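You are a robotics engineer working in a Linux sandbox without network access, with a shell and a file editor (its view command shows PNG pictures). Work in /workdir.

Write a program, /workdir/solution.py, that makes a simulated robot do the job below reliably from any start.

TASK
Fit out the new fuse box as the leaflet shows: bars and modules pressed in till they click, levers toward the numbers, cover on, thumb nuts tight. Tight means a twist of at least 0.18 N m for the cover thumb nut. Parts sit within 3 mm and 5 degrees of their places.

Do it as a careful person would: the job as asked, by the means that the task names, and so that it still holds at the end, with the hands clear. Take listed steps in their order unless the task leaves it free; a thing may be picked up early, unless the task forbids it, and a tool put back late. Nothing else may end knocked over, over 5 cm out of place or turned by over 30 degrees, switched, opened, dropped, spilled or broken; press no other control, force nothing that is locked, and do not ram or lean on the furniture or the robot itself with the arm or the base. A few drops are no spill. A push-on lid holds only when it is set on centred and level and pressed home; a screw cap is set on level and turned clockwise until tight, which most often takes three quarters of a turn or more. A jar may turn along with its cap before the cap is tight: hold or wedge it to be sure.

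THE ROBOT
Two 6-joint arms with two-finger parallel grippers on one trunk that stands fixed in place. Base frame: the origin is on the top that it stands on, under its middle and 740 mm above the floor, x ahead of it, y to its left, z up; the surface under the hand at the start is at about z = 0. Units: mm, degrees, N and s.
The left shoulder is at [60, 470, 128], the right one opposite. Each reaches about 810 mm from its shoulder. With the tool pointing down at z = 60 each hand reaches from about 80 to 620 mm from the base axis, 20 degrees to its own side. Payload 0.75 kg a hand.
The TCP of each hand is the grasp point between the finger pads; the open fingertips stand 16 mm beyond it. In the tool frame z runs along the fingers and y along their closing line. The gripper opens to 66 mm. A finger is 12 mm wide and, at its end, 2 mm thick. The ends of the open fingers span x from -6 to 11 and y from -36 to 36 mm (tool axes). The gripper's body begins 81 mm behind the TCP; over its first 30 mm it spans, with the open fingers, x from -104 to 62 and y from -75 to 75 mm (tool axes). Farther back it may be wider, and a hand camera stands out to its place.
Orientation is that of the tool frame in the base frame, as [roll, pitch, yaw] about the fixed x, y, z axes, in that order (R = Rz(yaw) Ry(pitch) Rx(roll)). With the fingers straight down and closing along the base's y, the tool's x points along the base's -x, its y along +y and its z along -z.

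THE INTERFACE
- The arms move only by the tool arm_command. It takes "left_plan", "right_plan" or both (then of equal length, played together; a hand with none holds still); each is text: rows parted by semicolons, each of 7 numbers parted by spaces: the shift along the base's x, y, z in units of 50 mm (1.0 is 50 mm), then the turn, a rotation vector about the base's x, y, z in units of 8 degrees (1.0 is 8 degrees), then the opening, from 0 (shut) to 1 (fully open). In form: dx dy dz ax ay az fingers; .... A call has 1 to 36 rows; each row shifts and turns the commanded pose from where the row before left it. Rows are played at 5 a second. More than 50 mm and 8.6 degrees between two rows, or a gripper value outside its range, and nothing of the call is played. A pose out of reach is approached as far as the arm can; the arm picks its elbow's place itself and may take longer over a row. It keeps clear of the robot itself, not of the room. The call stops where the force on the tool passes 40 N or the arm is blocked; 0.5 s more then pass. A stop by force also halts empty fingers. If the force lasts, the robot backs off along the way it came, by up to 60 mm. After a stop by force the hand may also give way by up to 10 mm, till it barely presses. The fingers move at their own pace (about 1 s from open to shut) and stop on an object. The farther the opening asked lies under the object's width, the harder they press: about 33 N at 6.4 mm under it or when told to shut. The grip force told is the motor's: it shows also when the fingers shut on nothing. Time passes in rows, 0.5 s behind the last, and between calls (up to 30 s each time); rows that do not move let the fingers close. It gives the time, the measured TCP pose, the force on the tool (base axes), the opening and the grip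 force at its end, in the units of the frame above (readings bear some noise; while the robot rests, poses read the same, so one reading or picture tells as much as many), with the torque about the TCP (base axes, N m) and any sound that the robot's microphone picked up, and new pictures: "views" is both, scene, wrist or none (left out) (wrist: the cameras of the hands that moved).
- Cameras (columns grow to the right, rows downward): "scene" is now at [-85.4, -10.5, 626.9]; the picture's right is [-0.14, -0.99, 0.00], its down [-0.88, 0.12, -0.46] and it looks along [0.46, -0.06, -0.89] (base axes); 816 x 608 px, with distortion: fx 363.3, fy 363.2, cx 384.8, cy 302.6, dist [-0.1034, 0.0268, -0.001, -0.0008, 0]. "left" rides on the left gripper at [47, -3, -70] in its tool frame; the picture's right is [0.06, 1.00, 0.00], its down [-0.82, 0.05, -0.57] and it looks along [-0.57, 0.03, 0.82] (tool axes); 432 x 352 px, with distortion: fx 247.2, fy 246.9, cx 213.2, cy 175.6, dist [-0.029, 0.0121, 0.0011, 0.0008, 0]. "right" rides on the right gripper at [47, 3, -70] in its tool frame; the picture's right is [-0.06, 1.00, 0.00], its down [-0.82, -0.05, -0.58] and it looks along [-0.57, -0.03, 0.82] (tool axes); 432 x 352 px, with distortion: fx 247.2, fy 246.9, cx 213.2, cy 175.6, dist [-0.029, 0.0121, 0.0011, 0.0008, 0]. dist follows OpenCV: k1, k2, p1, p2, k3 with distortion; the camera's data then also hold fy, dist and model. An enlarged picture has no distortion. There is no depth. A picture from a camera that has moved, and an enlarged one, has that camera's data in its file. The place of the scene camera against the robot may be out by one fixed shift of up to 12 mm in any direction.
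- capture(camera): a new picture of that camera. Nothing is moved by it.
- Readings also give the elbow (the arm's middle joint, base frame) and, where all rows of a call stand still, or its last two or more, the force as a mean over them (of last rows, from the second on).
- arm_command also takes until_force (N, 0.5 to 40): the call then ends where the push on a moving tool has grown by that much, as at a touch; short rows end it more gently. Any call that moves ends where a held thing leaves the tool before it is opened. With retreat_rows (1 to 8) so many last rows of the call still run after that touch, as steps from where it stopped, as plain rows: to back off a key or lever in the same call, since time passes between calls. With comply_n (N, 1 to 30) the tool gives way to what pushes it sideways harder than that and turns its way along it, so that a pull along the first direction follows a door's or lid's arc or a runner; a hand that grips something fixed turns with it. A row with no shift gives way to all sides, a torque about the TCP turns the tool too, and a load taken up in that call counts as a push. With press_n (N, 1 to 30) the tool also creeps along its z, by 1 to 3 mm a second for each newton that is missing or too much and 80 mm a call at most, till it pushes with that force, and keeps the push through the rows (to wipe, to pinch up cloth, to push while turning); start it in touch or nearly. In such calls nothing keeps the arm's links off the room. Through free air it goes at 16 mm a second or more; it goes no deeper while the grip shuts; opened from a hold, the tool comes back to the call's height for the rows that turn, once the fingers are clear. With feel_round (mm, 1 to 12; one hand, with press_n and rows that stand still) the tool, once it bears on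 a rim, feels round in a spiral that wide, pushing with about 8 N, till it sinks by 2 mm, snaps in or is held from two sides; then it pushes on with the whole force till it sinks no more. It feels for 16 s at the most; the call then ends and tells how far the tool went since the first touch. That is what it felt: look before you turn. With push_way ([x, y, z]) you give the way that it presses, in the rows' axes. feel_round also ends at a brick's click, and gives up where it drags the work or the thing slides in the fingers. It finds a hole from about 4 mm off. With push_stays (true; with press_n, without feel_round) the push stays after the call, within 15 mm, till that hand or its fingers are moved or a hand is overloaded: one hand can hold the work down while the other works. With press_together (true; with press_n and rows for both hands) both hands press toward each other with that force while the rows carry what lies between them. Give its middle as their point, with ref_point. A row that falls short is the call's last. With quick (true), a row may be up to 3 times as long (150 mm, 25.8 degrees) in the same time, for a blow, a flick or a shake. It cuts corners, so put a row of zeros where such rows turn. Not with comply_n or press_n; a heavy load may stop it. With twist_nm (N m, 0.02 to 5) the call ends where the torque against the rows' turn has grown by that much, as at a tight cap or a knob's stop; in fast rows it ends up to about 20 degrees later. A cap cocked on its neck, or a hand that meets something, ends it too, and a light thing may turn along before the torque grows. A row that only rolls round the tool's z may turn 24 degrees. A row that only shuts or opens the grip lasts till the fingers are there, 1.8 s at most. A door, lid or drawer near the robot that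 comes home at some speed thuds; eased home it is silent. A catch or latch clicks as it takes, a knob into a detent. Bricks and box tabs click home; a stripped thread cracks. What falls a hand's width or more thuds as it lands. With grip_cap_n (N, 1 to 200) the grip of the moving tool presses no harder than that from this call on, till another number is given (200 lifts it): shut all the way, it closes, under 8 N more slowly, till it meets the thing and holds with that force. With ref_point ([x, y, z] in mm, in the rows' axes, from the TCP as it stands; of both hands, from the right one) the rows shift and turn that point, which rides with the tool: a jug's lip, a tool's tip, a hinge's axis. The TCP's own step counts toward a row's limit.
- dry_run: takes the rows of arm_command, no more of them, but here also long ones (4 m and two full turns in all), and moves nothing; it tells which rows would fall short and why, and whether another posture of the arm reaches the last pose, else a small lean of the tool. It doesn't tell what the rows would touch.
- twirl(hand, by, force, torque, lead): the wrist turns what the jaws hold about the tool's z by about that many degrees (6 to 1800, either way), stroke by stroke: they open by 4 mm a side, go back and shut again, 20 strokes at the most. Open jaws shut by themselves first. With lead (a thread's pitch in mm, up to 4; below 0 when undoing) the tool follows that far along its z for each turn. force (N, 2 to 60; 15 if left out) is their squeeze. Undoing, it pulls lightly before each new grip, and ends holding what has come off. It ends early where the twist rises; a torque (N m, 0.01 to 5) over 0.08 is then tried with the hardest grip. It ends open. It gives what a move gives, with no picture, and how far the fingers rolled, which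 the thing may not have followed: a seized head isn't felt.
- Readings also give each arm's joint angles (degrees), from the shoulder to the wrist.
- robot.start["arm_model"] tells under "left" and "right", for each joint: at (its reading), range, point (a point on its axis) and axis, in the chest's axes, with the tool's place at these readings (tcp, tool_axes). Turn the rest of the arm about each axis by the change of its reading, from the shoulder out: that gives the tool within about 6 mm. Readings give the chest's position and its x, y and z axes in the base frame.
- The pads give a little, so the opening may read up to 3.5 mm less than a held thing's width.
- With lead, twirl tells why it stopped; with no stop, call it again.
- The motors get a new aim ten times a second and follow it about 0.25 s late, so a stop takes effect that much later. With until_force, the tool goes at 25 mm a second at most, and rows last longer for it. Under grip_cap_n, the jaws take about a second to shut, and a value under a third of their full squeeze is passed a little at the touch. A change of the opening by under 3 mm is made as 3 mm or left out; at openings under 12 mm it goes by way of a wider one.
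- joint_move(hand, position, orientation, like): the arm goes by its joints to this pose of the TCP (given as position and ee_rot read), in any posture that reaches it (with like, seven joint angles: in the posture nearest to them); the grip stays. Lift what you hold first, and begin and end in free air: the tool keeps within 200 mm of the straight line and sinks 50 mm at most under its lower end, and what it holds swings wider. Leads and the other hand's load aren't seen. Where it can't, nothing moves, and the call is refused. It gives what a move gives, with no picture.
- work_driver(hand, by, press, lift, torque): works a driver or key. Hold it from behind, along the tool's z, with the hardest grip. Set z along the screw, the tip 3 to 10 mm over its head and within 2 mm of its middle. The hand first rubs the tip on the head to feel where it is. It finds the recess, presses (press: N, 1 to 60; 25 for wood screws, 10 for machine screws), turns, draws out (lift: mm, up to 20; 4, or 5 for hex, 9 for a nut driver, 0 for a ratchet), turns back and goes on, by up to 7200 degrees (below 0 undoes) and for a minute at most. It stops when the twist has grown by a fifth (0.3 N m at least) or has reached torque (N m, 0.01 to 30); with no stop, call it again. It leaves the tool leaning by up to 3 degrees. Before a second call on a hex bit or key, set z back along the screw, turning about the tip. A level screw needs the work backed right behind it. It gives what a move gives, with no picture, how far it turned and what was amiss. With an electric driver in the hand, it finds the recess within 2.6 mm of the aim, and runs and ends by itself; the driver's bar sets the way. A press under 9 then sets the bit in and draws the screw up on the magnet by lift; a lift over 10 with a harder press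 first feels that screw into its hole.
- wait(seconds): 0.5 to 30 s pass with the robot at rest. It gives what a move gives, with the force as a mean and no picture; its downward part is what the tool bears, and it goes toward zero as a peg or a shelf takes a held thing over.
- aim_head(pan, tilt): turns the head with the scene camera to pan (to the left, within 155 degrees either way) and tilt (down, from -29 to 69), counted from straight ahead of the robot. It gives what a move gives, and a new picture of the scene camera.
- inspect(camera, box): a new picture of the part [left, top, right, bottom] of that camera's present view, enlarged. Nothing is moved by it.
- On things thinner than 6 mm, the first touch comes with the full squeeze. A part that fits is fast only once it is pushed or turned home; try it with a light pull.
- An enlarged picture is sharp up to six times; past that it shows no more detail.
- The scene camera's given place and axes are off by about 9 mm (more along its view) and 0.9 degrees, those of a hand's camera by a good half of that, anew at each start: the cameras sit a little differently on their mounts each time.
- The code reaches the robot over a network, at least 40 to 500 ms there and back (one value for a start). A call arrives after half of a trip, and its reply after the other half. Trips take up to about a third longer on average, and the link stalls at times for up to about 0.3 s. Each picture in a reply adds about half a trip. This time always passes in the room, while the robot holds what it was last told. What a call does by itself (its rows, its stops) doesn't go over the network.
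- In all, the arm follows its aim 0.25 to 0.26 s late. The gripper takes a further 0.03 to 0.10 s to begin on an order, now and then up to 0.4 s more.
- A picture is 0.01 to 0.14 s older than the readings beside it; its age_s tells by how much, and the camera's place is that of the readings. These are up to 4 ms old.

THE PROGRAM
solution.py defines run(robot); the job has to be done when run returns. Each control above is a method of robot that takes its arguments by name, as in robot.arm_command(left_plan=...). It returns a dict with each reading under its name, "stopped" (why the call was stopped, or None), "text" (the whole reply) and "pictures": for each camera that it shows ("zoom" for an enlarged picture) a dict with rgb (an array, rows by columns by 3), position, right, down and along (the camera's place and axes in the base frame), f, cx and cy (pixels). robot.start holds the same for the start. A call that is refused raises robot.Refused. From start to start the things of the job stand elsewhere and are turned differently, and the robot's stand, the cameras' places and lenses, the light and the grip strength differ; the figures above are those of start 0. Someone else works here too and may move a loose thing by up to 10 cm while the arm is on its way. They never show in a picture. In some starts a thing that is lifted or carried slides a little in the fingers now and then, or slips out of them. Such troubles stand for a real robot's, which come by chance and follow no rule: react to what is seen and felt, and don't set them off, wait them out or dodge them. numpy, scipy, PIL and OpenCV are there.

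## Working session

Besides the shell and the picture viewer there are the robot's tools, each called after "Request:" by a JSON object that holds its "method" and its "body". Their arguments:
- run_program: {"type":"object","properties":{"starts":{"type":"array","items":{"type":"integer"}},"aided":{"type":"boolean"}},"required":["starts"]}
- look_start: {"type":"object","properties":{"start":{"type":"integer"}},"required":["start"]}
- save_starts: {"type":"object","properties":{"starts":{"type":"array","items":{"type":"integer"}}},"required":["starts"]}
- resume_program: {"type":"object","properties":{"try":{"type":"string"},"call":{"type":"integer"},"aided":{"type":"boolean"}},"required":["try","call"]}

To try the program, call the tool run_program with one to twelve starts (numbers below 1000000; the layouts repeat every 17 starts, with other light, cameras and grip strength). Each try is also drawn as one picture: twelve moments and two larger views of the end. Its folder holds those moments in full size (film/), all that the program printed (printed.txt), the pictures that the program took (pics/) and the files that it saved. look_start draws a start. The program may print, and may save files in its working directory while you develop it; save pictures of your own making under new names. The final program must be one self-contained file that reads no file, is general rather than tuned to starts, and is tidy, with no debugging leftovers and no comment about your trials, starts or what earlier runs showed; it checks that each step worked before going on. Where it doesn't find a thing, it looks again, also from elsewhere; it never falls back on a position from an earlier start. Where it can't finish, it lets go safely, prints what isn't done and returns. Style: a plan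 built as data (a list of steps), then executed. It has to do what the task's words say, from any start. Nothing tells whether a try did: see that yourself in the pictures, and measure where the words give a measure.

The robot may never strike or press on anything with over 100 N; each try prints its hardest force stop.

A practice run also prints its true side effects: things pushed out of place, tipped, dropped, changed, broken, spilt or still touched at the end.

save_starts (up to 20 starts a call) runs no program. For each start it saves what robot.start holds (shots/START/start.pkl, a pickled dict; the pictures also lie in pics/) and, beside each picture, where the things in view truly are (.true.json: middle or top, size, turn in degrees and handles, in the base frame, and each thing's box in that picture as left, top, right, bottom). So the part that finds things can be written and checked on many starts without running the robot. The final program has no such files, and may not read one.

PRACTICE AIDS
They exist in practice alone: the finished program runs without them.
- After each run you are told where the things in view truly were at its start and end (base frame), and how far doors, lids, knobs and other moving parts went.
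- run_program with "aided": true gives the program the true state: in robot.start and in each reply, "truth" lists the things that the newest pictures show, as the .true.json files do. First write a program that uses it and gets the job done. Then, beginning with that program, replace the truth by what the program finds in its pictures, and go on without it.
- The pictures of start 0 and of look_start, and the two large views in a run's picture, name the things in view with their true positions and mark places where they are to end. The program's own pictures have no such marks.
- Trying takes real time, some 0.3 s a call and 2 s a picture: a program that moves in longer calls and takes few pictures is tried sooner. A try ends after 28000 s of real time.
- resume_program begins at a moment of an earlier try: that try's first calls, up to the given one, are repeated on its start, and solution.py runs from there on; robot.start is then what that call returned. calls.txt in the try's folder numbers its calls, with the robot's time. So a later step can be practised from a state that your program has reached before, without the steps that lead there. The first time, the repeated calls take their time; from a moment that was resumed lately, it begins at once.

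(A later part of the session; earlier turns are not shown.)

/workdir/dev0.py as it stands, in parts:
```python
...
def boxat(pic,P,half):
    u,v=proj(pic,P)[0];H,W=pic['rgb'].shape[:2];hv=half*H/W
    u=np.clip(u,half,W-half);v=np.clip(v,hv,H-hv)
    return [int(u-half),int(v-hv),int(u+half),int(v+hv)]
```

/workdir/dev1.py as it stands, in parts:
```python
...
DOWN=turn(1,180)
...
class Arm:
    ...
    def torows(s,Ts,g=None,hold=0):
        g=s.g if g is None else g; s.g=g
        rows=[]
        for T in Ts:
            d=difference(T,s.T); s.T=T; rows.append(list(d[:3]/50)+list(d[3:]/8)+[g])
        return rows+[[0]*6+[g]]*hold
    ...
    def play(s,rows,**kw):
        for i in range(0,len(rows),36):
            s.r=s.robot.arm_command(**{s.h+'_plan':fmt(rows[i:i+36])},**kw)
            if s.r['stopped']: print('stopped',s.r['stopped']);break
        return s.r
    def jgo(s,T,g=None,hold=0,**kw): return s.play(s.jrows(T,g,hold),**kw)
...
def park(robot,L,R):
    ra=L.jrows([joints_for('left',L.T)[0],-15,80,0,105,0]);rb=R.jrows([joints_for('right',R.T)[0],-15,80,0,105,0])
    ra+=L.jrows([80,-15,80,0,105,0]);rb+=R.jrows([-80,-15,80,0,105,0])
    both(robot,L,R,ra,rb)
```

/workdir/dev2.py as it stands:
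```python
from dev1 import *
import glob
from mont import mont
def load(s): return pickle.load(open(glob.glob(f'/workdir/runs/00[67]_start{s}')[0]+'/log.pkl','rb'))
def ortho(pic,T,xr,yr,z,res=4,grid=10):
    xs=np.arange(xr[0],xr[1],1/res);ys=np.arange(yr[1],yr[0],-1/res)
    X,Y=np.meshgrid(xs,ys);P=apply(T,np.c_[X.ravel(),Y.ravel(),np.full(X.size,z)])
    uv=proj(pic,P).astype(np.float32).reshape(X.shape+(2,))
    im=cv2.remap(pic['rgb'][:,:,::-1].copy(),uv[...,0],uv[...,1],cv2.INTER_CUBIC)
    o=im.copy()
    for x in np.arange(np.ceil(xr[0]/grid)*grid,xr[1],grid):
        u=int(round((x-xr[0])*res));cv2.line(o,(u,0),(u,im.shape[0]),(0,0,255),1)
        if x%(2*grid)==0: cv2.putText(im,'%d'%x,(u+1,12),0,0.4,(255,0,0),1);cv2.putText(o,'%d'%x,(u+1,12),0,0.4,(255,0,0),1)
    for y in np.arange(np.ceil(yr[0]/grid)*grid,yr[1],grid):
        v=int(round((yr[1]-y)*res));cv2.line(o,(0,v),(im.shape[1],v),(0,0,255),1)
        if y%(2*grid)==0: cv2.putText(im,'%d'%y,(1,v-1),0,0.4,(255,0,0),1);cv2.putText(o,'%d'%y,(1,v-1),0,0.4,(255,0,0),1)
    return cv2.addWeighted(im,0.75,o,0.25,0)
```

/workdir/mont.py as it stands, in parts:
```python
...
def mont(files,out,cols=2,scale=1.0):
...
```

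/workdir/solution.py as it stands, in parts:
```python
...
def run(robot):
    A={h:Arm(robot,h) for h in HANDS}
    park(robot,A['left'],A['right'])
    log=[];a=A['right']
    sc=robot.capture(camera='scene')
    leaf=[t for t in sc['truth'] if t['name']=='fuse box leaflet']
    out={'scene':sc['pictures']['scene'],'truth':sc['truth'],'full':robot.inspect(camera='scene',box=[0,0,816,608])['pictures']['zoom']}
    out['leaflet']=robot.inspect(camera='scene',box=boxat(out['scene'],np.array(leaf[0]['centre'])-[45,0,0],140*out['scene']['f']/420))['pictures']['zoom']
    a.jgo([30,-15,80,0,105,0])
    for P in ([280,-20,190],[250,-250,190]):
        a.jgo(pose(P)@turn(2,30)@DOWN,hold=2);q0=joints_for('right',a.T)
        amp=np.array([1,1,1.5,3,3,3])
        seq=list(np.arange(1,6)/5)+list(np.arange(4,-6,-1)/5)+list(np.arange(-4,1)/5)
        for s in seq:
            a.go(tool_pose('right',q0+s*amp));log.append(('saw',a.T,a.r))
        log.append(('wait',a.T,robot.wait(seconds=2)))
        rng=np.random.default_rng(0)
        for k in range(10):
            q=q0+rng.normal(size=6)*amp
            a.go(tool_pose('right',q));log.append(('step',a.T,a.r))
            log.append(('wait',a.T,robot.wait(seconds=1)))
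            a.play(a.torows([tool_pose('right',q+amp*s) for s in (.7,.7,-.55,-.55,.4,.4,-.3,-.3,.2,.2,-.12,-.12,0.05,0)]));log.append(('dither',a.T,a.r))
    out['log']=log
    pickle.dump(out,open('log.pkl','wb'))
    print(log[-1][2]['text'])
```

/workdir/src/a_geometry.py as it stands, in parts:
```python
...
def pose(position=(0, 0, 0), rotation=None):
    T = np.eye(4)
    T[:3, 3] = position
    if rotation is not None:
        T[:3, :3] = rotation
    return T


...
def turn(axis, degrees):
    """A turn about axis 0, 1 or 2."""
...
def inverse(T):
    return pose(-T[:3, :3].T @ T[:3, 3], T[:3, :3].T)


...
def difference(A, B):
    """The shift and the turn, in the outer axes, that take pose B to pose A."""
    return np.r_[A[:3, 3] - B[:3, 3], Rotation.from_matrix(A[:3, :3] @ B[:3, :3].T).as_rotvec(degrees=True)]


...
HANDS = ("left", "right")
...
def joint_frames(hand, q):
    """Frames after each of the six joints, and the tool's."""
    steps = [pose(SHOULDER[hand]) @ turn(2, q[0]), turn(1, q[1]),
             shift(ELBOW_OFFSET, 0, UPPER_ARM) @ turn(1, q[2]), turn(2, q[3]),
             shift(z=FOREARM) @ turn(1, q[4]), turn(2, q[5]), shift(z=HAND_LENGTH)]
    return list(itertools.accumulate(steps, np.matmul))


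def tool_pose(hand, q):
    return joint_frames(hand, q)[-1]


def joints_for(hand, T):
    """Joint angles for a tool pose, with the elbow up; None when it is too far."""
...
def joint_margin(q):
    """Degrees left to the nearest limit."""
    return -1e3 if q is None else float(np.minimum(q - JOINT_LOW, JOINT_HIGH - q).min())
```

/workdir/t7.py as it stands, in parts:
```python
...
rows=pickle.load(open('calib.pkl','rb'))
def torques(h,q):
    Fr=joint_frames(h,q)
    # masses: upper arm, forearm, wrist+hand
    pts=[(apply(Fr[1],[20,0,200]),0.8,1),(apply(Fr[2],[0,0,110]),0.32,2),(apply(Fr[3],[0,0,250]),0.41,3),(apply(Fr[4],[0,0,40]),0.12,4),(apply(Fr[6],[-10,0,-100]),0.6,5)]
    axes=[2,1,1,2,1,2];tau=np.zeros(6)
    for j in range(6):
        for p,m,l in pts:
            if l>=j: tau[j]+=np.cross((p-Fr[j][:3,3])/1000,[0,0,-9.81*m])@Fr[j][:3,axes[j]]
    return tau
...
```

Request:
{"method": "run_program", "body": {"starts": [28,29,32,33], "aided": true}}

```text
start 28: the program crashed; ended at 6 s after 3 calls; force stops 0; side effects: none; picture: runs/009_start28/film.png
truly, at the start (base frame, mm): fuse box base middle [263.0, -1.0, 42.0], turned 83.0 degrees; fuse box cover middle [299.0, 276.0, 31.0], turned 174.0 degrees; neutral terminal bar middle [494.0, 257.0, 7.0], turned -70.0 degrees; earth terminal bar middle [596.0, 271.0, 7.0], turned 160.0 degrees; main switch middle [387.0, -296.0, 18.0], turned -111.0 degrees; earth leakage switch middle [543.0, -351.0, 18.0], turned -50.0 degrees; circuit breaker middle [271.0, -323.0, 37.0], turned -100.0 degrees; circuit breaker middle [168.0, -221.0, 37.0], turned -102.0 degrees; circuit breaker middle [372.0, -461.0, 37.0], turned -117.0 degrees; circuit breaker middle [332.0, -177.0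, 37.0], turned -84.0 degrees; circuit breaker middle [134.0, -360.0, 37.0], turned -113.0 degrees; blank module middle [236.0, -454.0, 9.0], turned 49.0 degrees; cover thumb nut middle [446.0, 44.0, 9.0], turned 120.0 degrees; cover thumb nut middle [432.0, -196.0, 9.0], turned -113.0 degrees; fuse box leaflet middle [596.0, -18.0, 133.0], turned -90.0 degrees; line cleat middle [370.0, 425.0, 13.0], turned -84.0 degrees
truly, at the end (base frame, mm): fuse box base middle [263.0, -1.0, 42.0], turned 83.0 degrees; fuse box cover middle [299.0, 276.0, 31.0], turned 174.0 degrees; neutral terminal bar middle [494.0, 257.0, 7.0], turned -70.0 degrees; earth terminal bar middle [596.0, 271.0, 7.0], turned 160.0 degrees; main switch middle [387.0, -296.0, 18.0], turned -111.0 degrees; earth leakage switch middle [543.0, -351.0, 18.0], turned -50.0 degrees; circuit breaker middle [271.0, -323.0, 37.0], turned -100.0 degrees; circuit breaker middle [168.0, -221.0, 37.0], turned -102.0 degrees; circuit breaker middle [372.0, -461.0, 37.0], turned -117.0 degrees; circuit breaker middle [332.0, -177.0, 37.0], turned -84.0 degrees; circuit breaker middle [134.0, -360.0, 37.0], turned -113.0 degrees; blank module middle [236.0, -454.0, 9.0], turned 49.0 degrees; cover thumb nut middle [446.0, 44.0, 9.0], turned 120.0 degrees; cover thumb nut middle [432.0, -196.0, 9.0], turned -113.0 degrees; gearbox thumb nut middle [190.0, -752.0, 53.0], turned -90.0 degrees; gearbox cover middle [230.0, -751.0, 53.0], turned -90.0 degrees
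Traceback (most recent call last):
  File "solution.py", line 10, in run
    out['leaflet']=robot.inspect(camera='scene',box=boxat(out['scene'],np.array(leaf[0]['centre'])-[45,0,0],140*out['scene']['f']/420))['pictures']['zoom']
                                                                                ~~~~^^^
IndexError: list index out of range

start 29: the program crashed; ended at 6 s after 3 calls; force stops 0; side effects: none; picture: runs/009_start29/film.png
truly, at the start (base frame, mm): fuse box base middle [257.0, 66.0, 42.0], turned -91.0 degrees; fuse box cover middle [307.0, 355.0, 31.0], turned -90.0 degrees; neutral terminal bar middle [467.0, 396.0, 7.0], turned 21.0 degrees; earth terminal bar middle [416.0, 72.0, 7.0], turned -104.0 degrees; main switch middle [420.0, -163.0, 18.0], turned 94.0 degrees; earth leakage switch middle [443.0, -320.0, 18.0], turned 37.0 degrees; circuit breaker middle [288.0, -228.0, 37.0], turned -88.0 degrees; circuit breaker middle [244.0, -124.0, 37.0], turned -92.0 degrees; circuit breaker middle [213.0, -366.0, 37.0], turned -89.0 degrees; circuit breaker middle [311.0, -186.0, 37.0], turned -94.0 degrees; circuit breaker middle [289.0, -321.0, 37.0], turned -96.0 degrees; blank module middle [42.0, -215.0, 9.0], turned -136.0 degrees; cover thumb nut middle [396.0, -41.0, 9.0], turned 24.0 degrees; cover thumb nut middle [177.0, 295.0, 9.0], turned 30.0 degrees; fuse box leaflet middle [576.0, 127.0, 133.0], turned -90.0 degrees; stripped gear middle [220.0, -460.0, 10.0], turned -90.0 degrees
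truly, at the end (base frame, mm): fuse box base middle [257.0, 66.0, 42.0], turned -91.0 degrees; fuse box cover middle [307.0, 355.0, 31.0], turned -90.0 degrees; neutral terminal bar middle [467.0, 396.0, 7.0], turned 21.0 degrees; earth terminal bar middle [416.0, 72.0, 7.0], turned -104.0 degrees; main switch middle [420.0, -163.0, 18.0], turned 94.0 degrees; earth leakage switch middle [443.0, -320.0, 18.0], turned 37.0 degrees; circuit breaker middle [288.0, -228.0, 37.0], turned -88.0 degrees; circuit breaker middle [244.0, -124.0, 37.0], turned -92.0 degrees; circuit breaker middle [213.0, -366.0, 37.0], turned -89.0 degrees; circuit breaker middle [311.0, -186.0, 37.0], turned -94.0 degrees; circuit breaker middle [289.0, -321.0, 37.0], turned -96.0 degrees; blank module middle [42.0, -215.0, 9.0], turned -136.0 degrees; cover thumb nut middle [396.0, -41.0, 9.0], turned 24.0 degrees; cover thumb nut middle [177.0, 295.0, 9.0], turned 30.0 degrees; gearbox thumb nut middle [190.0, -652.0, 53.0], turned -90.0 degrees; drive gear middle [230.0, -702.0, 42.0], turned -90.0 degrees
Traceback (most recent call last):
  File "solution.py", line 10, in run
    out['leaflet']=robot.inspect(camera='scene',box=boxat(out['scene'],np.array(leaf[0]['centre'])-[45,0,0],140*out['scene']['f']/420))['pictures']['zoom']
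                                                                                ~~~~^^^
IndexError: list index out of range

start 32: the program crashed; ended at 6 s after 3 calls; force stops 0; side effects: none; picture: runs/009_start32/film.png
truly, at the start (base frame, mm): fuse box base middle [201.0, -41.0, 42.0], turned 73.0 degrees; fuse box cover middle [133.0, 258.0, 31.0], turned -6.0 degrees; neutral terminal bar middle [597.0, 275.0, 7.0], turned 40.0 degrees; earth terminal bar middle [395.0, 253.0, 7.0], turned 38.0 degrees; main switch middle [525.0, -375.0, 18.0], turned -86.0 degrees; earth leakage switch middle [416.0, -233.0, 18.0], turned 78.0 degrees; circuit breaker middle [267.0, -326.0, 37.0], turned -110.0 degrees; circuit breaker middle [282.0, -232.0, 37.0], turned -86.0 degrees; circuit breaker middle [280.0, -421.0, 37.0], turned -100.0 degrees; circuit breaker middle [299.0, -275.0, 37.0], turned -85.0 degrees; circuit breaker middle [369.0, -363.0, 37.0], turned -115.0 degrees; blank module middle [100.0, -273.0, 9.0], turned -164.0 degrees; cover thumb nut middle [397.0, -66.0, 9.0], turned -91.0 degrees; cover thumb nut middle [396.0, -9.0, 9.0], turned -170.0 degrees; stripped gear middle [220.0, -560.0, 10.0], turned -90.0 degrees; fuse box leaflet middle [587.0, -2.0, 133.0], turned -91.0 degrees
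truly, at the end (base frame, mm): fuse box base middle [201.0, -41.0, 42.0], turned 73.0 degrees; fuse box cover middle [133.0, 258.0, 31.0], turned -6.0 degrees; neutral terminal bar middle [597.0, 275.0, 7.0], turned 40.0 degrees; earth terminal bar middle [395.0, 253.0, 7.0], turned 38.0 degrees; main switch middle [525.0, -375.0, 18.0], turned -86.0 degrees; earth leakage switch middle [416.0, -233.0, 18.0], turned 78.0 degrees; circuit breaker middle [267.0, -326.0, 37.0], turned -110.0 degrees; circuit breaker middle [282.0, -232.0, 37.0], turned -86.0 degrees; circuit breaker middle [280.0, -421.0, 37.0], turned -100.0 degrees; circuit breaker middle [299.0, -275.0, 37.0], turned -85.0 degrees; circuit breaker middle [369.0, -363.0, 37.0], turned -115.0 degrees; blank module middle [100.0, -273.0, 9.0], turned -164.0 degrees; cover thumb nut middle [397.0, -66.0, 9.0], turned -91.0 degrees; cover thumb nut middle [396.0, -9.0, 9.0], turned -170.0 degrees; gearbox thumb nut middle [190.0, -752.0, 53.0], turned -90.0 degrees; gearbox cover middle [230.0, -751.0, 53.0], turned -90.0 degrees
Traceback (most recent call last):
  File "solution.py", line 10, in run
    out['leaflet']=robot.inspect(camera='scene',box=boxat(out['scene'],np.array(leaf[0]['centre'])-[45,0,0],140*out['scene']['f']/420))['pictures']['zoom']
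                                                                                ~~~~^^^
IndexError: list index out of range

start 33: the program crashed; ended at 6 s after 3 calls; force stops 0; side effects: none; picture: runs/009_start33/film.png
truly, at the start (base frame, mm): fuse box base middle [286.0, -107.0, 42.0], turned -89.0 degrees; fuse box cover middle [256.0, 198.0, 31.0], turned -117.0 degrees; neutral terminal bar middle [453.0, 271.0, 7.0], turned -29.0 degrees; earth terminal bar middle [431.0, 192.0, 7.0], turned -112.0 degrees; main switch middle [354.0, -551.0, 18.0], turned -109.0 degrees; earth leakage switch middle [546.0, -467.0, 18.0], turned 18.0 degrees; circuit breaker middle [233.0, -371.0, 37.0], turned -87.0 degrees; circuit breaker middle [193.0, -286.0, 37.0], turned -86.0 degrees; circuit breaker middle [218.0, -486.0, 37.0], turned -93.0 degrees; circuit breaker middle [317.0, -317.0, 37.0], turned -82.0 degrees; circuit breaker middle [214.0, -436.0, 37.0], turned -100.0 degrees; blank module middle [351.0, -413.0, 9.0], turned 13.0 degrees; cover thumb nut middle [436.0, 32.0, 9.0], turned -167.0 degrees; cover thumb nut middle [419.0, -328.0, 9.0], turned 142.0 degrees; fuse box leaflet middle [571.0, -63.0, 133.0], turned -90.0 degrees; stripped gear middle [220.0, -610.0, 10.0], turned -90.0 degrees
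truly, at the end (base frame, mm): fuse box base middle [286.0, -107.0, 42.0], turned -89.0 degrees; fuse box cover middle [256.0, 198.0, 31.0], turned -117.0 degrees; neutral terminal bar middle [453.0, 271.0, 7.0], turned -29.0 degrees; earth terminal bar middle [431.0, 192.0, 7.0], turned -112.0 degrees; main switch middle [354.0, -551.0, 18.0], turned -109.0 degrees; earth leakage switch middle [546.0, -467.0, 18.0], turned 18.0 degrees; circuit breaker middle [233.0, -371.0, 37.0], turned -87.0 degrees; circuit breaker middle [193.0, -286.0, 37.0], turned -86.0 degrees; circuit breaker middle [218.0, -486.0, 37.0], turned -93.0 degrees; circuit breaker middle [317.0, -317.0, 37.0], turned -82.0 degrees; circuit breaker middle [214.0, -436.0, 37.0], turned -100.0 degrees; blank module middle [351.0, -413.0, 9.0], turned 13.0 degrees; cover thumb nut middle [436.0, 32.0, 9.0], turned -167.0 degrees; cover thumb nut middle [419.0, -328.0, 9.0], turned 142.0 degrees; gearbox thumb nut middle [190.0, -802.0, 53.0], turned -90.0 degrees; gearbox cover middle [230.0, -801.0, 53.0], turned -90.0 degrees
Traceback (most recent call last):
  File "solution.py", line 10, in run
    out['leaflet']=robot.inspect(camera='scene',box=boxat(out['scene'],np.array(leaf[0]['centre'])-[45,0,0],140*out['scene']['f']/420))['pictures']['zoom']
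                                                                                ~~~~^^^
IndexError: list index out of range
```

```bash
cd /workdir; sed -i "s/for t in sc\['truth'\] if t\['name'\]=='fuse box leaflet'/for t in robot.start['truth'] if t['name']=='fuse box leaflet'/" solution.py
```

```text
(no output)
```

Request:
{"method": "run_program", "body": {"starts": [28,29], "aided": true}}

```text
start 28: the program ran to its end; ended at 167 s after 109 calls; force stops 0; side effects: none; picture: runs/010_start28/film.png
truly, at the start (base frame, mm): fuse box base middle [263.0, -1.0, 42.0], turned 83.0 degrees; fuse box cover middle [299.0, 276.0, 31.0], turned 174.0 degrees; neutral terminal bar middle [494.0, 257.0, 7.0], turned -70.0 degrees; earth terminal bar middle [596.0, 271.0, 7.0], turned 160.0 degrees; main switch middle [387.0, -296.0, 18.0], turned -111.0 degrees; earth leakage switch middle [543.0, -351.0, 18.0], turned -50.0 degrees; circuit breaker middle [271.0, -323.0, 37.0], turned -100.0 degrees; circuit breaker middle [168.0, -221.0, 37.0], turned -102.0 degrees; circuit breaker middle [372.0, -461.0, 37.0], turned -117.0 degrees; circuit breaker middle [332.0, -177.0, 37.0], turned -84.0 degrees; circuit breaker middle [134.0, -360.0, 37.0], turned -113.0 degrees; blank module middle [236.0, -454.0, 9.0], turned 49.0 degrees; cover thumb nut middle [446.0, 44.0, 9.0], turned 120.0 degrees; cover thumb nut middle [432.0, -196.0, 9.0], turned -113.0 degrees; fuse box leaflet middle [596.0, -18.0, 133.0], turned -90.0 degrees; line cleat middle [370.0, 425.0, 13.0], turned -84.0 degrees
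truly, at the end (base frame, mm): fuse box base middle [263.0, -1.0, 42.0], turned 83.0 degrees; fuse box cover middle [299.0, 276.0, 31.0], turned 174.0 degrees; neutral terminal bar middle [494.0, 257.0, 7.0], turned -70.0 degrees; earth terminal bar middle [596.0, 271.0, 7.0], turned 160.0 degrees; main switch middle [387.0, -296.0, 18.0], turned -111.0 degrees; earth leakage switch middle [543.0, -351.0, 18.0], turned -50.0 degrees; circuit breaker middle [271.0, -323.0, 37.0], turned -100.0 degrees; circuit breaker middle [168.0, -221.0, 37.0], turned -102.0 degrees; circuit breaker middle [372.0, -461.0, 37.0], turned -117.0 degrees; circuit breaker middle [332.0, -177.0, 37.0], turned -84.0 degrees; circuit breaker middle [134.0, -360.0, 37.0], turned -113.0 degrees; blank module middle [236.0, -454.0, 9.0], turned 49.0 degrees; cover thumb nut middle [446.0, 44.0, 9.0], turned 120.0 degrees; cover thumb nut middle [432.0, -196.0, 9.0], turned -113.0 degrees; stripped gear middle [220.0, -560.0, 10.0], turned -90.0 degrees; pulley bracket arm middle [245.0, 801.0, 31.0], turned -90.0 degrees
time_s: 167.4
left_position: [110.0, 754.1, 366.3]
left_ee_rot: [-179.3, 9.8, -100.1]
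left_force: [0.6, -0.2, -0.3]
left_moment: [-0.01, -0.01, 0.0]
left_gripper_width: 66.0
left_finger_force: 0.1
left_joint angles: [-80.6, -14.3, 0.0, 78.7, 0.8, 105.8, -0.5]
left_elbow: [57.0, 454.0, 433.0]
right_position: [255.4, -243.8, 185.9]
right_ee_rot: [176.9, 1.7, -149.9]
right_force: [-0.6, 0.8, -0.8]
right_moment: [0.0, -0.03, -0.03]
right_gripper_width: 66.0
right_finger_force: 0.0
right_joint angles: [47.5, -12.3, 0.0, 111.6, 2.6, 78.2, 16.9]
right_elbow: [56.1, -474.0, 434.1]
right joints allow a turn about the tool's z of: [150.0, -190.0]
chest position: [-0.1, 0.1, 128.0]
chest axes: [[1.0, 0.0, 0.0], [0.0, 1.0, 0.0], [0.0, 0.0, 1.0]]
head pan, tilt: [-5.1, 57.9]

start 29: the program ran to its end; ended at 171 s after 109 calls; force stops 0; side effects: none; picture: runs/010_start29/film.png
truly, at the start (base frame, mm): fuse box base middle [257.0, 66.0, 42.0], turned -91.0 degrees; fuse box cover middle [307.0, 355.0, 31.0], turned -90.0 degrees; neutral terminal bar middle [467.0, 396.0, 7.0], turned 21.0 degrees; earth terminal bar middle [416.0, 72.0, 7.0], turned -104.0 degrees; main switch middle [420.0, -163.0, 18.0], turned 94.0 degrees; earth leakage switch middle [443.0, -320.0, 18.0], turned 37.0 degrees; circuit breaker middle [288.0, -228.0, 37.0], turned -88.0 degrees; circuit breaker middle [244.0, -124.0, 37.0], turned -92.0 degrees; circuit breaker middle [213.0, -366.0, 37.0], turned -89.0 degrees; circuit breaker middle [311.0, -186.0, 37.0], turned -94.0 degrees; circuit breaker middle [289.0, -321.0, 37.0], turned -96.0 degrees; blank module middle [42.0, -215.0, 9.0], turned -136.0 degrees; cover thumb nut middle [396.0, -41.0, 9.0], turned 24.0 degrees; cover thumb nut middle [177.0, 295.0, 9.0], turned 30.0 degrees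; fuse box leaflet middle [576.0, 127.0, 133.0], turned -90.0 degrees; stripped gear middle [220.0, -460.0, 10.0], turned -90.0 degrees
truly, at the end (base frame, mm): fuse box base middle [257.0, 66.0, 42.0], turned -91.0 degrees; fuse box cover middle [307.0, 355.0, 31.0], turned -90.0 degrees; neutral terminal bar middle [467.0, 396.0, 7.0], turned 21.0 degrees; earth terminal bar middle [416.0, 72.0, 7.0], turned -104.0 degrees; main switch middle [420.0, -163.0, 18.0], turned 94.0 degrees; earth leakage switch middle [443.0, -320.0, 18.0], turned 37.0 degrees; circuit breaker middle [288.0, -228.0, 37.0], turned -88.0 degrees; circuit breaker middle [244.0, -124.0, 37.0], turned -92.0 degrees; circuit breaker middle [213.0, -366.0, 37.0], turned -89.0 degrees; circuit breaker middle [311.0, -186.0, 37.0], turned -94.0 degrees; circuit breaker middle [289.0, -321.0, 37.0], turned -96.0 degrees; blank module middle [42.0, -215.0, 9.0], turned -136.0 degrees; cover thumb nut middle [396.0, -41.0, 9.0], turned 24.0 degrees; cover thumb nut middle [177.0, 295.0, 9.0], turned 30.0 degrees; stripped gear middle [220.0, -460.0, 10.0], turned -90.0 degrees; gearbox cover middle [230.0, -651.0, 53.0], turned -90.0 degrees
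time_s: 171.2
left_position: [110.1, 752.3, 368.1]
left_ee_rot: [-178.9, 10.1, -99.9]
left_force: [-0.2, 0.5, 0.5]
left_moment: [-0.01, 0.04, 0.0]
left_gripper_width: 66.1
left_finger_force: 0.0
left_joint angles: [-80.9, -14.6, 0.0, 78.6, 1.3, 105.9, -0.5]
left_elbow: [57.0, 451.9, 433.1]
right_position: [255.4, -244.7, 187.7]
right_ee_rot: [176.7, 1.8, -149.9]
right_force: [-0.4, 0.9, 0.6]
right_moment: [-0.07, 0.01, -0.01]
right_gripper_width: 66.1
right_finger_force: 0.0
right_joint angles: [47.3, -12.6, 0.0, 111.6, 2.7, 78.4, 16.6]
right_elbow: [55.0, -475.1, 434.0]
right joints allow a turn about the tool's z of: [150.0, -190.0]
chest position: [-0.1, 0.1, 128.1]
chest axes: [[1.0, 0.0, 0.0], [0.0, 1.0, 0.0], [0.0, 0.0, 1.0]]
head pan, tilt: [3.5, 62.9]
```

```bash
cd /workdir; python3 -c "import matplotlib; print(matplotlib.__version__)"; cat > t14.py <<'EOF'
from dev3 import *
for s in (28,29):
    L=pickle.load(open(f'runs/010_start{s}/log.pkl','rb'))['log']
    n=len(L)//2
    for part in (L[:n],L[n:]):
        print('---',s)
        E={}
        for tag,T,r in part:
            e=joints_for('right',rd(r,'right'))-joints_for('right',T);E.setdefault(tag,[]).append(np.r_[e,difference(rd(r,'right'),T)[:3],r['right_force']])
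        if s==28 and part[0] is L[0]: print(np.array(E['saw']))
        for tag in E: print(tag,np.mean(E[tag],0)[:9],'sd',np.std(E[tag],0)[:9])
        print('wait drift',np.abs(np.array(E['wait'][1:])-np.array(E['step'])).mean(0)[:9])
EOF
python3 t14.py
```

```text
--- 28
[[ -0.4   -0.51   0.87   0.1   -0.6   -0.63   2.35  -2.28  -0.04  -1.2   -3.1   -1.  ]
 [ -0.29  -0.56   0.63  -0.11  -0.71  -0.37   2.59  -1.21   1.54   0.7    1.     0.5 ]
 [ -0.39  -0.82   0.97   0.11  -1.11  -0.29   2.73  -1.09   2.02   0.     0.7    0.4 ]
 [ -0.41  -0.58   0.65   0.21  -0.66  -0.64   2.46  -1.33   1.62  -1.    -1.7   -0.7 ]
 [ -0.16  -0.65   0.52  -0.16  -0.74  -0.08   1.88  -0.41   2.72   0.1   -0.4    0.  ]
 [  0.06  -0.34   0.84   0.41  -0.12   0.34  -2.84  -1.43  -1.18  -1.9   -2.5   -1.1 ]
 [  0.08  -0.16   0.99   0.39  -0.27   0.28  -2.77  -1.19  -3.58  -1.9   -2.9   -0.5 ]
 [  0.05   0.08   1.19   0.55  -0.29   0.01  -3.21  -1.31  -6.66  -1.4   -1.4   -0.6 ]
 [  0.16   0.25   1.01   0.31  -0.19   0.34  -3.15  -0.88  -7.34  -0.5   -0.2   -0.9 ]
 [  0.14   0.42   0.81   0.37  -0.16   0.17  -2.9   -0.2   -7.9    0.7    0.4    0.2 ]
 [  0.     0.65   0.56   0.6   -0.11   0.    -2.15   0.44  -8.65   2.     2.2    0.2 ]
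 [  0.16   0.8    0.98   0.37  -0.47   0.39  -2.59   0.93 -12.2    2.2    2.6    0.6 ]
 [  0.11   0.95   1.02   0.39  -0.5    0.2   -2.13   0.98 -13.83   1.8    3.7    0.5 ]
 [  0.19   1.09   1.16   0.48  -0.2    0.04  -3.57   0.39 -16.06  -0.1    1.8   -1.6 ]
 [  0.08   1.04   1.24   0.64  -0.26   0.3   -3.19   0.25 -16.07   0.6    1.    -0.9 ]
 [ -0.16   0.82   0.78   0.3   -0.85  -0.34   1.13   1.39 -11.46   2.9    4.2    0.9 ]
 [ -0.35   0.7    0.54   0.33  -0.68  -0.38   2.47   0.58  -9.03   1.3    3.2    1.8 ]
 [ -0.22   0.47   1.12   0.09  -0.93  -0.11   1.71  -0.27 -10.     0.9    0.7    0.1 ]
 [ -0.29   0.23   0.83   0.11  -0.72  -0.53   2.05  -0.66  -6.35   1.     1.4   -0.5 ]
 [ -0.32   0.08   0.56   0.11  -0.47  -0.41   2.2   -1.    -3.6   -0.6    2.2    0.3 ]]
saw [-0.1   0.2   0.86  0.28 -0.5  -0.09 -0.35 -0.42 -6.3 ] sd [0.21 0.6  0.22 0.21 0.29 0.33 2.54 0.96 5.89]
wait [-0.16  0.21  0.84  0.17 -0.55 -0.08  0.61 -0.7  -6.33] sd [0.08 0.57 0.28 0.16 0.23 0.18 0.82 0.85 5.12]
step [-0.19  0.24  0.86  0.21 -0.54 -0.07  0.64 -0.81 -6.72] sd [0.11 0.59 0.29 0.3  0.28 0.19 0.89 1.08 5.58]
dither [-0.09  0.27  0.84  0.18 -0.59 -0.13  0.09 -0.24 -6.8 ] sd [0.07 0.24 0.23 0.16 0.15 0.11 0.47 0.36 2.56]
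wait drift [0.04 0.03 0.08 0.15 0.09 0.05 0.4  0.25 0.29]
--- 28
saw [-0.46 -0.19  0.04  0.54  0.26 -0.47 -0.45 -1.23  0.72] sd [0.16 0.31 0.36 0.24 0.24 0.21 2.34 0.77 3.26]
wait [-0.5  -0.4   0.03  0.47  0.22 -0.54 -0.12 -1.64  1.82] sd [0.18 0.38 0.29 0.23 0.23 0.25 0.99 1.   2.77]
step [-0.51 -0.37  0.03  0.48  0.29 -0.53 -0.25 -1.82  1.65] sd [0.21 0.44 0.33 0.29 0.3  0.27 1.14 1.16 3.16]
dither [-0.36 -0.34  0.07  0.45  0.24 -0.41 -0.76 -1.31  1.38] sd [0.11 0.09 0.1  0.13 0.07 0.13 0.4  0.38 0.78]
wait drift [0.05 0.05 0.06 0.1  0.09 0.07 0.32 0.24 0.5 ]
--- 29
saw [-0.1   0.07  1.03  0.26 -0.51 -0.07 -0.54 -1.02 -6.05] sd [0.13 0.65 0.31 0.21 0.36 0.22 2.02 1.05 5.46]
wait [-0.16  0.06  0.95  0.17 -0.56 -0.06  0.43 -1.11 -5.51] sd [0.1  0.57 0.31 0.19 0.23 0.14 0.97 0.76 4.88]
step [-0.15  0.11  0.86  0.16 -0.47 -0.02  0.35 -1.07 -5.58] sd [0.1  0.66 0.39 0.32 0.28 0.18 1.14 1.04 5.45]
dither [-0.08  0.14  0.99  0.16 -0.56 -0.07 -0.24 -0.86 -6.46] sd [0.04 0.27 0.14 0.1  0.13 0.12 0.52 0.28 2.54]
wait drift [0.02 0.07 0.12 0.11 0.12 0.1  0.39 0.4  0.5 ]
--- 29
saw [-0.52 -0.26  0.    0.53  0.42 -0.64 -0.52 -1.8   1.25] sd [0.15 0.39 0.34 0.25 0.25 0.17 2.18 0.76 3.38]
wait [-0.43 -0.52  0.07  0.37  0.29 -0.47 -0.52 -2.01  2.26] sd [0.12 0.35 0.34 0.22 0.24 0.2  1.08 0.65 2.96]
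step [-0.4  -0.48  0.08  0.35  0.35 -0.41 -0.68 -2.15  1.96] sd [0.15 0.39 0.42 0.33 0.32 0.23 1.43 0.76 3.42]
dither [-0.47 -0.46  0.15  0.47  0.23 -0.52 -0.67 -1.98  1.55] sd [0.12 0.12 0.09 0.15 0.13 0.15 0.43 0.51 0.81]
wait drift [0.06 0.04 0.08 0.11 0.09 0.05 0.36 0.23 0.43]Traceback (most recent call last):
  File "<string>", line 1, in <module>
    import matplotlib; print(matplotlib.__version__)
    ^^^^^^^^^^^^^^^^^
ModuleNotFoundError: No module named 'matplotlib'
```

```bash
cd /workdir; cat > solution.py <<'EOF'
import sys; sys.path.insert(0,'/workdir')
from dev1 import *
def run(robot):
    A={h:Arm(robot,h) for h in HANDS}
    for a in A.values(): a.T[:3,:3]=DOWN[:3,:3]
    park(robot,A['left'],A['right'])
    log=[]
    sc=robot.capture(camera='scene')
    leaf=[t for t in robot.start['truth'] if t['name']=='fuse box leaflet']
    out={'scene':sc['pictures']['scene'],'truth':sc['truth'],'full':robot.inspect(camera='scene',box=[0,0,816,608])['pictures']['zoom']}
    out['leaflet']=robot.inspect(camera='scene',box=boxat(out['scene'],np.array(leaf[0]['centre'])-[45,0,0],140*out['scene']['f']/420))['pictures']['zoom']
    rng=np.random.default_rng(0)
    for h,a in A.items():
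        s=1 if h=='left' else -1
        a.jgo([-30*s,-15,80,0,105,0]);n=0
        while n<14:
            lean=turn(2,rng.uniform(0,360));lean=lean@turn(1,rng.choice([0,0,0,15,30,45]))@inverse(lean)
            T=pose([rng.uniform(170,360),s*rng.uniform(-120,400),rng.uniform(165,190)])@lean@turn(2,rng.uniform(0,360))@DOWN
            q=joints_for(h,T)
            if joint_margin(q)<6: continue
            n+=1
            a.jgo(T,hold=0);log.append((h,'long',a.T,a.r))
            for sg in (1,-1):
                a.play(a.torows([tool_pose(h,q-sg*np.array([2.5,2.5,-2.5,3,3,3])*k) for k in (0.5,1,1,1,0.7,0.45,0.25,0.1,0)]));log.append((h,sg,a.T,a.r))
                log.append((h,2*sg,a.T,robot.wait(seconds=1.5)))
        a.jgo([80*s,-15,80,0,105,0],1)
    out['log']=log
    pickle.dump(out,open('log.pkl','wb'))
EOF
```

```text
(no output)
```

Request:
{"method": "run_program", "body": {"starts": [32,33], "aided": true}}

```text
start 32: the program ran to its end; ended at 377 s after 148 calls; force stops 0; side effects: none; picture: runs/011_start32/film.png
truly, at the start (base frame, mm): fuse box base middle [201.0, -41.0, 42.0], turned 73.0 degrees; fuse box cover middle [133.0, 258.0, 31.0], turned -6.0 degrees; neutral terminal bar middle [597.0, 275.0, 7.0], turned 40.0 degrees; earth terminal bar middle [395.0, 253.0, 7.0], turned 38.0 degrees; main switch middle [525.0, -375.0, 18.0], turned -86.0 degrees; earth leakage switch middle [416.0, -233.0, 18.0], turned 78.0 degrees; circuit breaker middle [267.0, -326.0, 37.0], turned -110.0 degrees; circuit breaker middle [282.0, -232.0, 37.0], turned -86.0 degrees; circuit breaker middle [280.0, -421.0, 37.0], turned -100.0 degrees; circuit breaker middle [299.0, -275.0, 37.0], turned -85.0 degrees;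 circuit breaker middle [369.0, -363.0, 37.0], turned -115.0 degrees; blank module middle [100.0, -273.0, 9.0], turned -164.0 degrees; cover thumb nut middle [397.0, -66.0, 9.0], turned -91.0 degrees; cover thumb nut middle [396.0, -9.0, 9.0], turned -170.0 degrees; stripped gear middle [220.0, -560.0, 10.0], turned -90.0 degrees; fuse box leaflet middle [587.0, -2.0, 133.0], turned -91.0 degrees
truly, at the end (base frame, mm): fuse box base middle [201.0, -41.0, 42.0], turned 73.0 degrees; fuse box cover middle [133.0, 258.0, 31.0], turned -6.0 degrees; neutral terminal bar middle [597.0, 275.0, 7.0], turned 40.0 degrees; earth terminal bar middle [395.0, 253.0, 7.0], turned 38.0 degrees; main switch middle [525.0, -375.0, 18.0], turned -86.0 degrees; earth leakage switch middle [416.0, -233.0, 18.0], turned 78.0 degrees; circuit breaker middle [267.0, -326.0, 37.0], turned -110.0 degrees; circuit breaker middle [282.0, -232.0, 37.0], turned -86.0 degrees; circuit breaker middle [280.0, -421.0, 37.0], turned -100.0 degrees; circuit breaker middle [299.0, -275.0, 37.0], turned -85.0 degrees; circuit breaker middle [369.0, -363.0, 37.0], turned -115.0 degrees; blank module middle [100.0, -273.0, 9.0], turned -164.0 degrees; cover thumb nut middle [397.0, -66.0, 9.0], turned -91.0 degrees; cover thumb nut middle [396.0, -9.0, 9.0], turned -170.0 degrees; gearbox thumb nut middle [190.0, -752.0, 53.0], turned -90.0 degrees; gearbox cover middle [230.0, -751.0, 53.0], turned -90.0 degrees

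start 33: the program ran to its end; ended at 404 s after 148 calls; force stops 0; side effects: none; picture: runs/011_start33/film.png
truly, at the start (base frame, mm): fuse box base middle [286.0, -107.0, 42.0], turned -89.0 degrees; fuse box cover middle [256.0, 198.0, 31.0], turned -117.0 degrees; neutral terminal bar middle [453.0, 271.0, 7.0], turned -29.0 degrees; earth terminal bar middle [431.0, 192.0, 7.0], turned -112.0 degrees; main switch middle [354.0, -551.0, 18.0], turned -109.0 degrees; earth leakage switch middle [546.0, -467.0, 18.0], turned 18.0 degrees; circuit breaker middle [233.0, -371.0, 37.0], turned -87.0 degrees; circuit breaker middle [193.0, -286.0, 37.0], turned -86.0 degrees; circuit breaker middle [218.0, -486.0, 37.0], turned -93.0 degrees; circuit breaker middle [317.0, -317.0, 37.0], turned -82.0 degrees; circuit breaker middle [214.0, -436.0, 37.0], turned -100.0 degrees; blank module middle [351.0, -413.0, 9.0], turned 13.0 degrees; cover thumb nut middle [436.0, 32.0, 9.0], turned -167.0 degrees; cover thumb nut middle [419.0, -328.0, 9.0], turned 142.0 degrees; fuse box leaflet middle [571.0, -63.0, 133.0], turned -90.0 degrees; stripped gear middle [220.0, -610.0, 10.0], turned -90.0 degrees
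truly, at the end (base frame, mm): fuse box base middle [286.0, -107.0, 42.0], turned -89.0 degrees; fuse box cover middle [256.0, 198.0, 31.0], turned -117.0 degrees; neutral terminal bar middle [453.0, 271.0, 7.0], turned -29.0 degrees; earth terminal bar middle [431.0, 192.0, 7.0], turned -112.0 degrees; main switch middle [354.0, -551.0, 18.0], turned -109.0 degrees; earth leakage switch middle [546.0, -467.0, 18.0], turned 18.0 degrees; circuit breaker middle [233.0, -371.0, 37.0], turned -87.0 degrees; circuit breaker middle [193.0, -286.0, 37.0], turned -86.0 degrees; circuit breaker middle [218.0, -486.0, 37.0], turned -93.0 degrees; circuit breaker middle [317.0, -317.0, 37.0], turned -82.0 degrees; circuit breaker middle [214.0, -436.0, 37.0], turned -100.0 degrees; blank module middle [351.0, -413.0, 9.0], turned 13.0 degrees; cover thumb nut middle [436.0, 32.0, 9.0], turned -167.0 degrees; cover thumb nut middle [419.0, -328.0, 9.0], turned 142.0 degrees; gearbox thumb nut middle [190.0, -802.0, 53.0], turned -90.0 degrees; gearbox cover middle [230.0, -801.0, 53.0], turned -90.0 degrees
```

```bash
cd /workdir; cat > t15.py <<'EOF'
from dev3 import *
src=open('t7.py').read();exec(src[src.index('def torques'):src.index('import sys')])
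for s in (32,33):
    L=pickle.load(open(f'runs/011_start{s}/log.pkl','rb'))['log']
    for h in HANDS:
        R=[(tag,T,joints_for(h,rd(r,h))-joints_for(h,T)) for hh,tag,T,r in L if hh==h]
        q=np.array([joints_for(h,T) for _,T,_ in R[::5]]);tau=np.array([torques(h,x) for x in q])
        ep,ep2,em,em2=(np.array([e for _,_,e in R[k::5]]) for k in (1,2,3,4))
        b=(em2-ep2)/2*[1,1,-1,1,1,1];m=(em2+ep2)/2
        print(s,h,'b',b.mean(0),b.std(0),'before wait',((em-ep)/2).mean(0),'m',m.mean(0),m.std(0))
        if s==32 and h=='right':
            r=np.array([np.hypot(*(joint_frames(h,x)[4][:2,3]-SHOULDER[h][:2])) for x in q])
            o=np.argsort(r);print(np.c_[r,tau[:,1:5],b,m][o])
            print(np.array([difference(tool_pose(h,x+mm),tool_pose(h,x)) for x,mm in zip(q,m)])[o])
EOF
python3 t15.py
```

```text
32 left b [0.1  0.6  0.36 0.2  0.22 0.11] [0.08 0.19 0.06 0.08 0.11 0.12] before wait [ 0.13  0.66 -0.44  0.22  0.26  0.12] m [ 0.19  0.14 -0.89 -0.32  1.74  0.91] [0.14 0.32 0.35 0.67 0.41 0.78]
32 right b [0.08 0.61 0.33 0.18 0.19 0.13] [0.06 0.2  0.19 0.09 0.16 0.1 ] before wait [ 0.11  0.66 -0.4   0.21  0.21  0.14] m [-0.11  0.94 -0.75 -0.13  1.07 -0.19] [0.12 0.43 0.3  0.17 0.21 0.23]
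[[223.06   1.9    3.41  -0.14   0.01   0.18   0.34   0.42   0.12   0.2    0.23  -0.3    0.23  -0.57  -0.01   0.93  -0.08]
 [232.56   2.02   3.35   0.04  -0.05   0.     0.22   0.2    0.23   0.11   0.16   0.1    0.42  -0.75  -0.34   1.42  -0.  ]
 [303.52   3.6    3.58  -0.13   0.17   0.1    0.38   0.24   0.14   0.14   0.17  -0.36   0.66  -0.56   0.21   1.06  -0.44]
 [345.08   4.14   3.03   0.33  -0.24   0.08   0.65   0.58   0.34   0.38   0.06  -0.05   0.56  -0.48   0.01   0.81  -0.66]
 [361.39   4.62   3.49  -0.1    0.07   0.18   0.6    0.41   0.15   0.32   0.14  -0.03   0.59  -0.48  -0.44   0.93   0.17]
 [369.85   4.62   3.33  -0.09  -0.08   0.04   0.43   0.09   0.31  -0.02   0.01   0.07   0.66  -0.43  -0.3    0.85  -0.06]
 [409.88   5.41   3.4   -0.02  -0.06   0.02   0.58   0.25   0.07   0.13   0.11  -0.16   1.    -0.68  -0.12   1.06  -0.11]
 [420.84   5.5    3.24   0.3   -0.19   0.11   0.79   0.59   0.26   0.41   0.26  -0.11   1.04  -0.57  -0.04   0.86  -0.61]
 [441.33   6.03   3.43   0.04  -0.04   0.15   0.73   0.42   0.12   0.22   0.3   -0.1    1.1   -0.86  -0.1    1.21  -0.31]
 [467.38   6.4    3.26   0.02  -0.19   0.02   0.86   0.64   0.31   0.28  -0.08  -0.01   1.08  -0.76  -0.19   1.04  -0.1 ]
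 [474.77   6.76   3.5    0.05   0.03   0.04   0.6    0.09   0.07  -0.05   0.14  -0.12   1.03  -0.56  -0.03   0.88  -0.27]
 [523.38   7.69   3.37   0.04  -0.04   0.01   0.72   0.12   0.15   0.14   0.    -0.1    1.7   -1.35  -0.3    1.2   -0.16]
 [531.4    7.85   3.4   -0.21  -0.02   0.1    0.99   0.49   0.06   0.47   0.12  -0.21   1.68  -1.39  -0.18   1.56   0.  ]
 [533.79   7.95   3.42  -0.16   0.02   0.14   0.67   0.1    0.16   0.01   0.15  -0.17   1.4   -0.99   0.02   1.16   0.02]]
[[-0.13 -1.03  2.18 -0.02  0.54  0.02]
 [-0.6  -1.34  2.18 -0.9   0.7   0.17]
 [ 0.37 -1.31 -1.41 -0.44  1.02  0.17]
 [ 0.01 -0.17  0.19 -0.82  0.77 -0.06]
 [ 0.39 -1.52 -1.87 -0.96  0.58  0.11]
 [ 0.02 -0.84 -1.9  -0.99  0.45  0.38]
 [ 1.4  -0.63 -3.6  -1.31  0.45 -0.04]
 [ 0.75 -0.04 -3.55 -1.44  0.46  0.04]
 [ 0.9  -0.64 -3.95 -1.19  0.83  0.21]
 [ 0.59 -0.51 -3.64 -1.04  0.87  0.15]
 [ 0.72 -0.84 -5.53 -1.12  0.74  0.16]
 [ 2.13  0.19 -8.55 -1.55  0.22 -0.  ]
 [ 2.29 -1.66 -8.6  -1.67  0.68  0.15]
 [ 1.48 -0.97 -7.56 -1.41  0.61  0.11]]
33 left b [0.1  0.52 0.38 0.17 0.18 0.07] [0.08 0.17 0.12 0.08 0.12 0.14] before wait [ 0.13  0.59 -0.49  0.19  0.24  0.11] m [ 0.14  0.21 -0.91 -0.3   1.7   0.89] [0.15 0.3  0.34 0.75 0.41 0.83]
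33 right b [0.05 0.66 0.37 0.19 0.15 0.12] [0.04 0.16 0.19 0.1  0.16 0.09] before wait [ 0.07  0.73 -0.46  0.23  0.19  0.11] m [-0.1   0.92 -0.71 -0.14  1.07 -0.13] [0.1  0.51 0.45 0.18 0.35 0.28]
```

```bash
cd /workdir
cat > t16.py <<'EOF'
from dev3 import *
ims=[]
Ls=[load(17),load(21),load(23)]+[pickle.load(open(f'runs/{n}/log.pkl','rb')) for n in('010_start29','011_start33','011_start32')]
for L in Ls:
    ims.append(ortho(L['full'],turn(2,-90),(-950,950),(-100,800),0,0.5,100))
mont(ims,'view/a.png',2)
mont([L['leaflet']['rgb'][:,:,::-1] for L in Ls[3:]+[pickle.load(open(f'runs/010_start28/log.pkl','rb'))]],'view/b.png',2,0.9)
EOF
python3 t16.py
```

```text
(no output)
```

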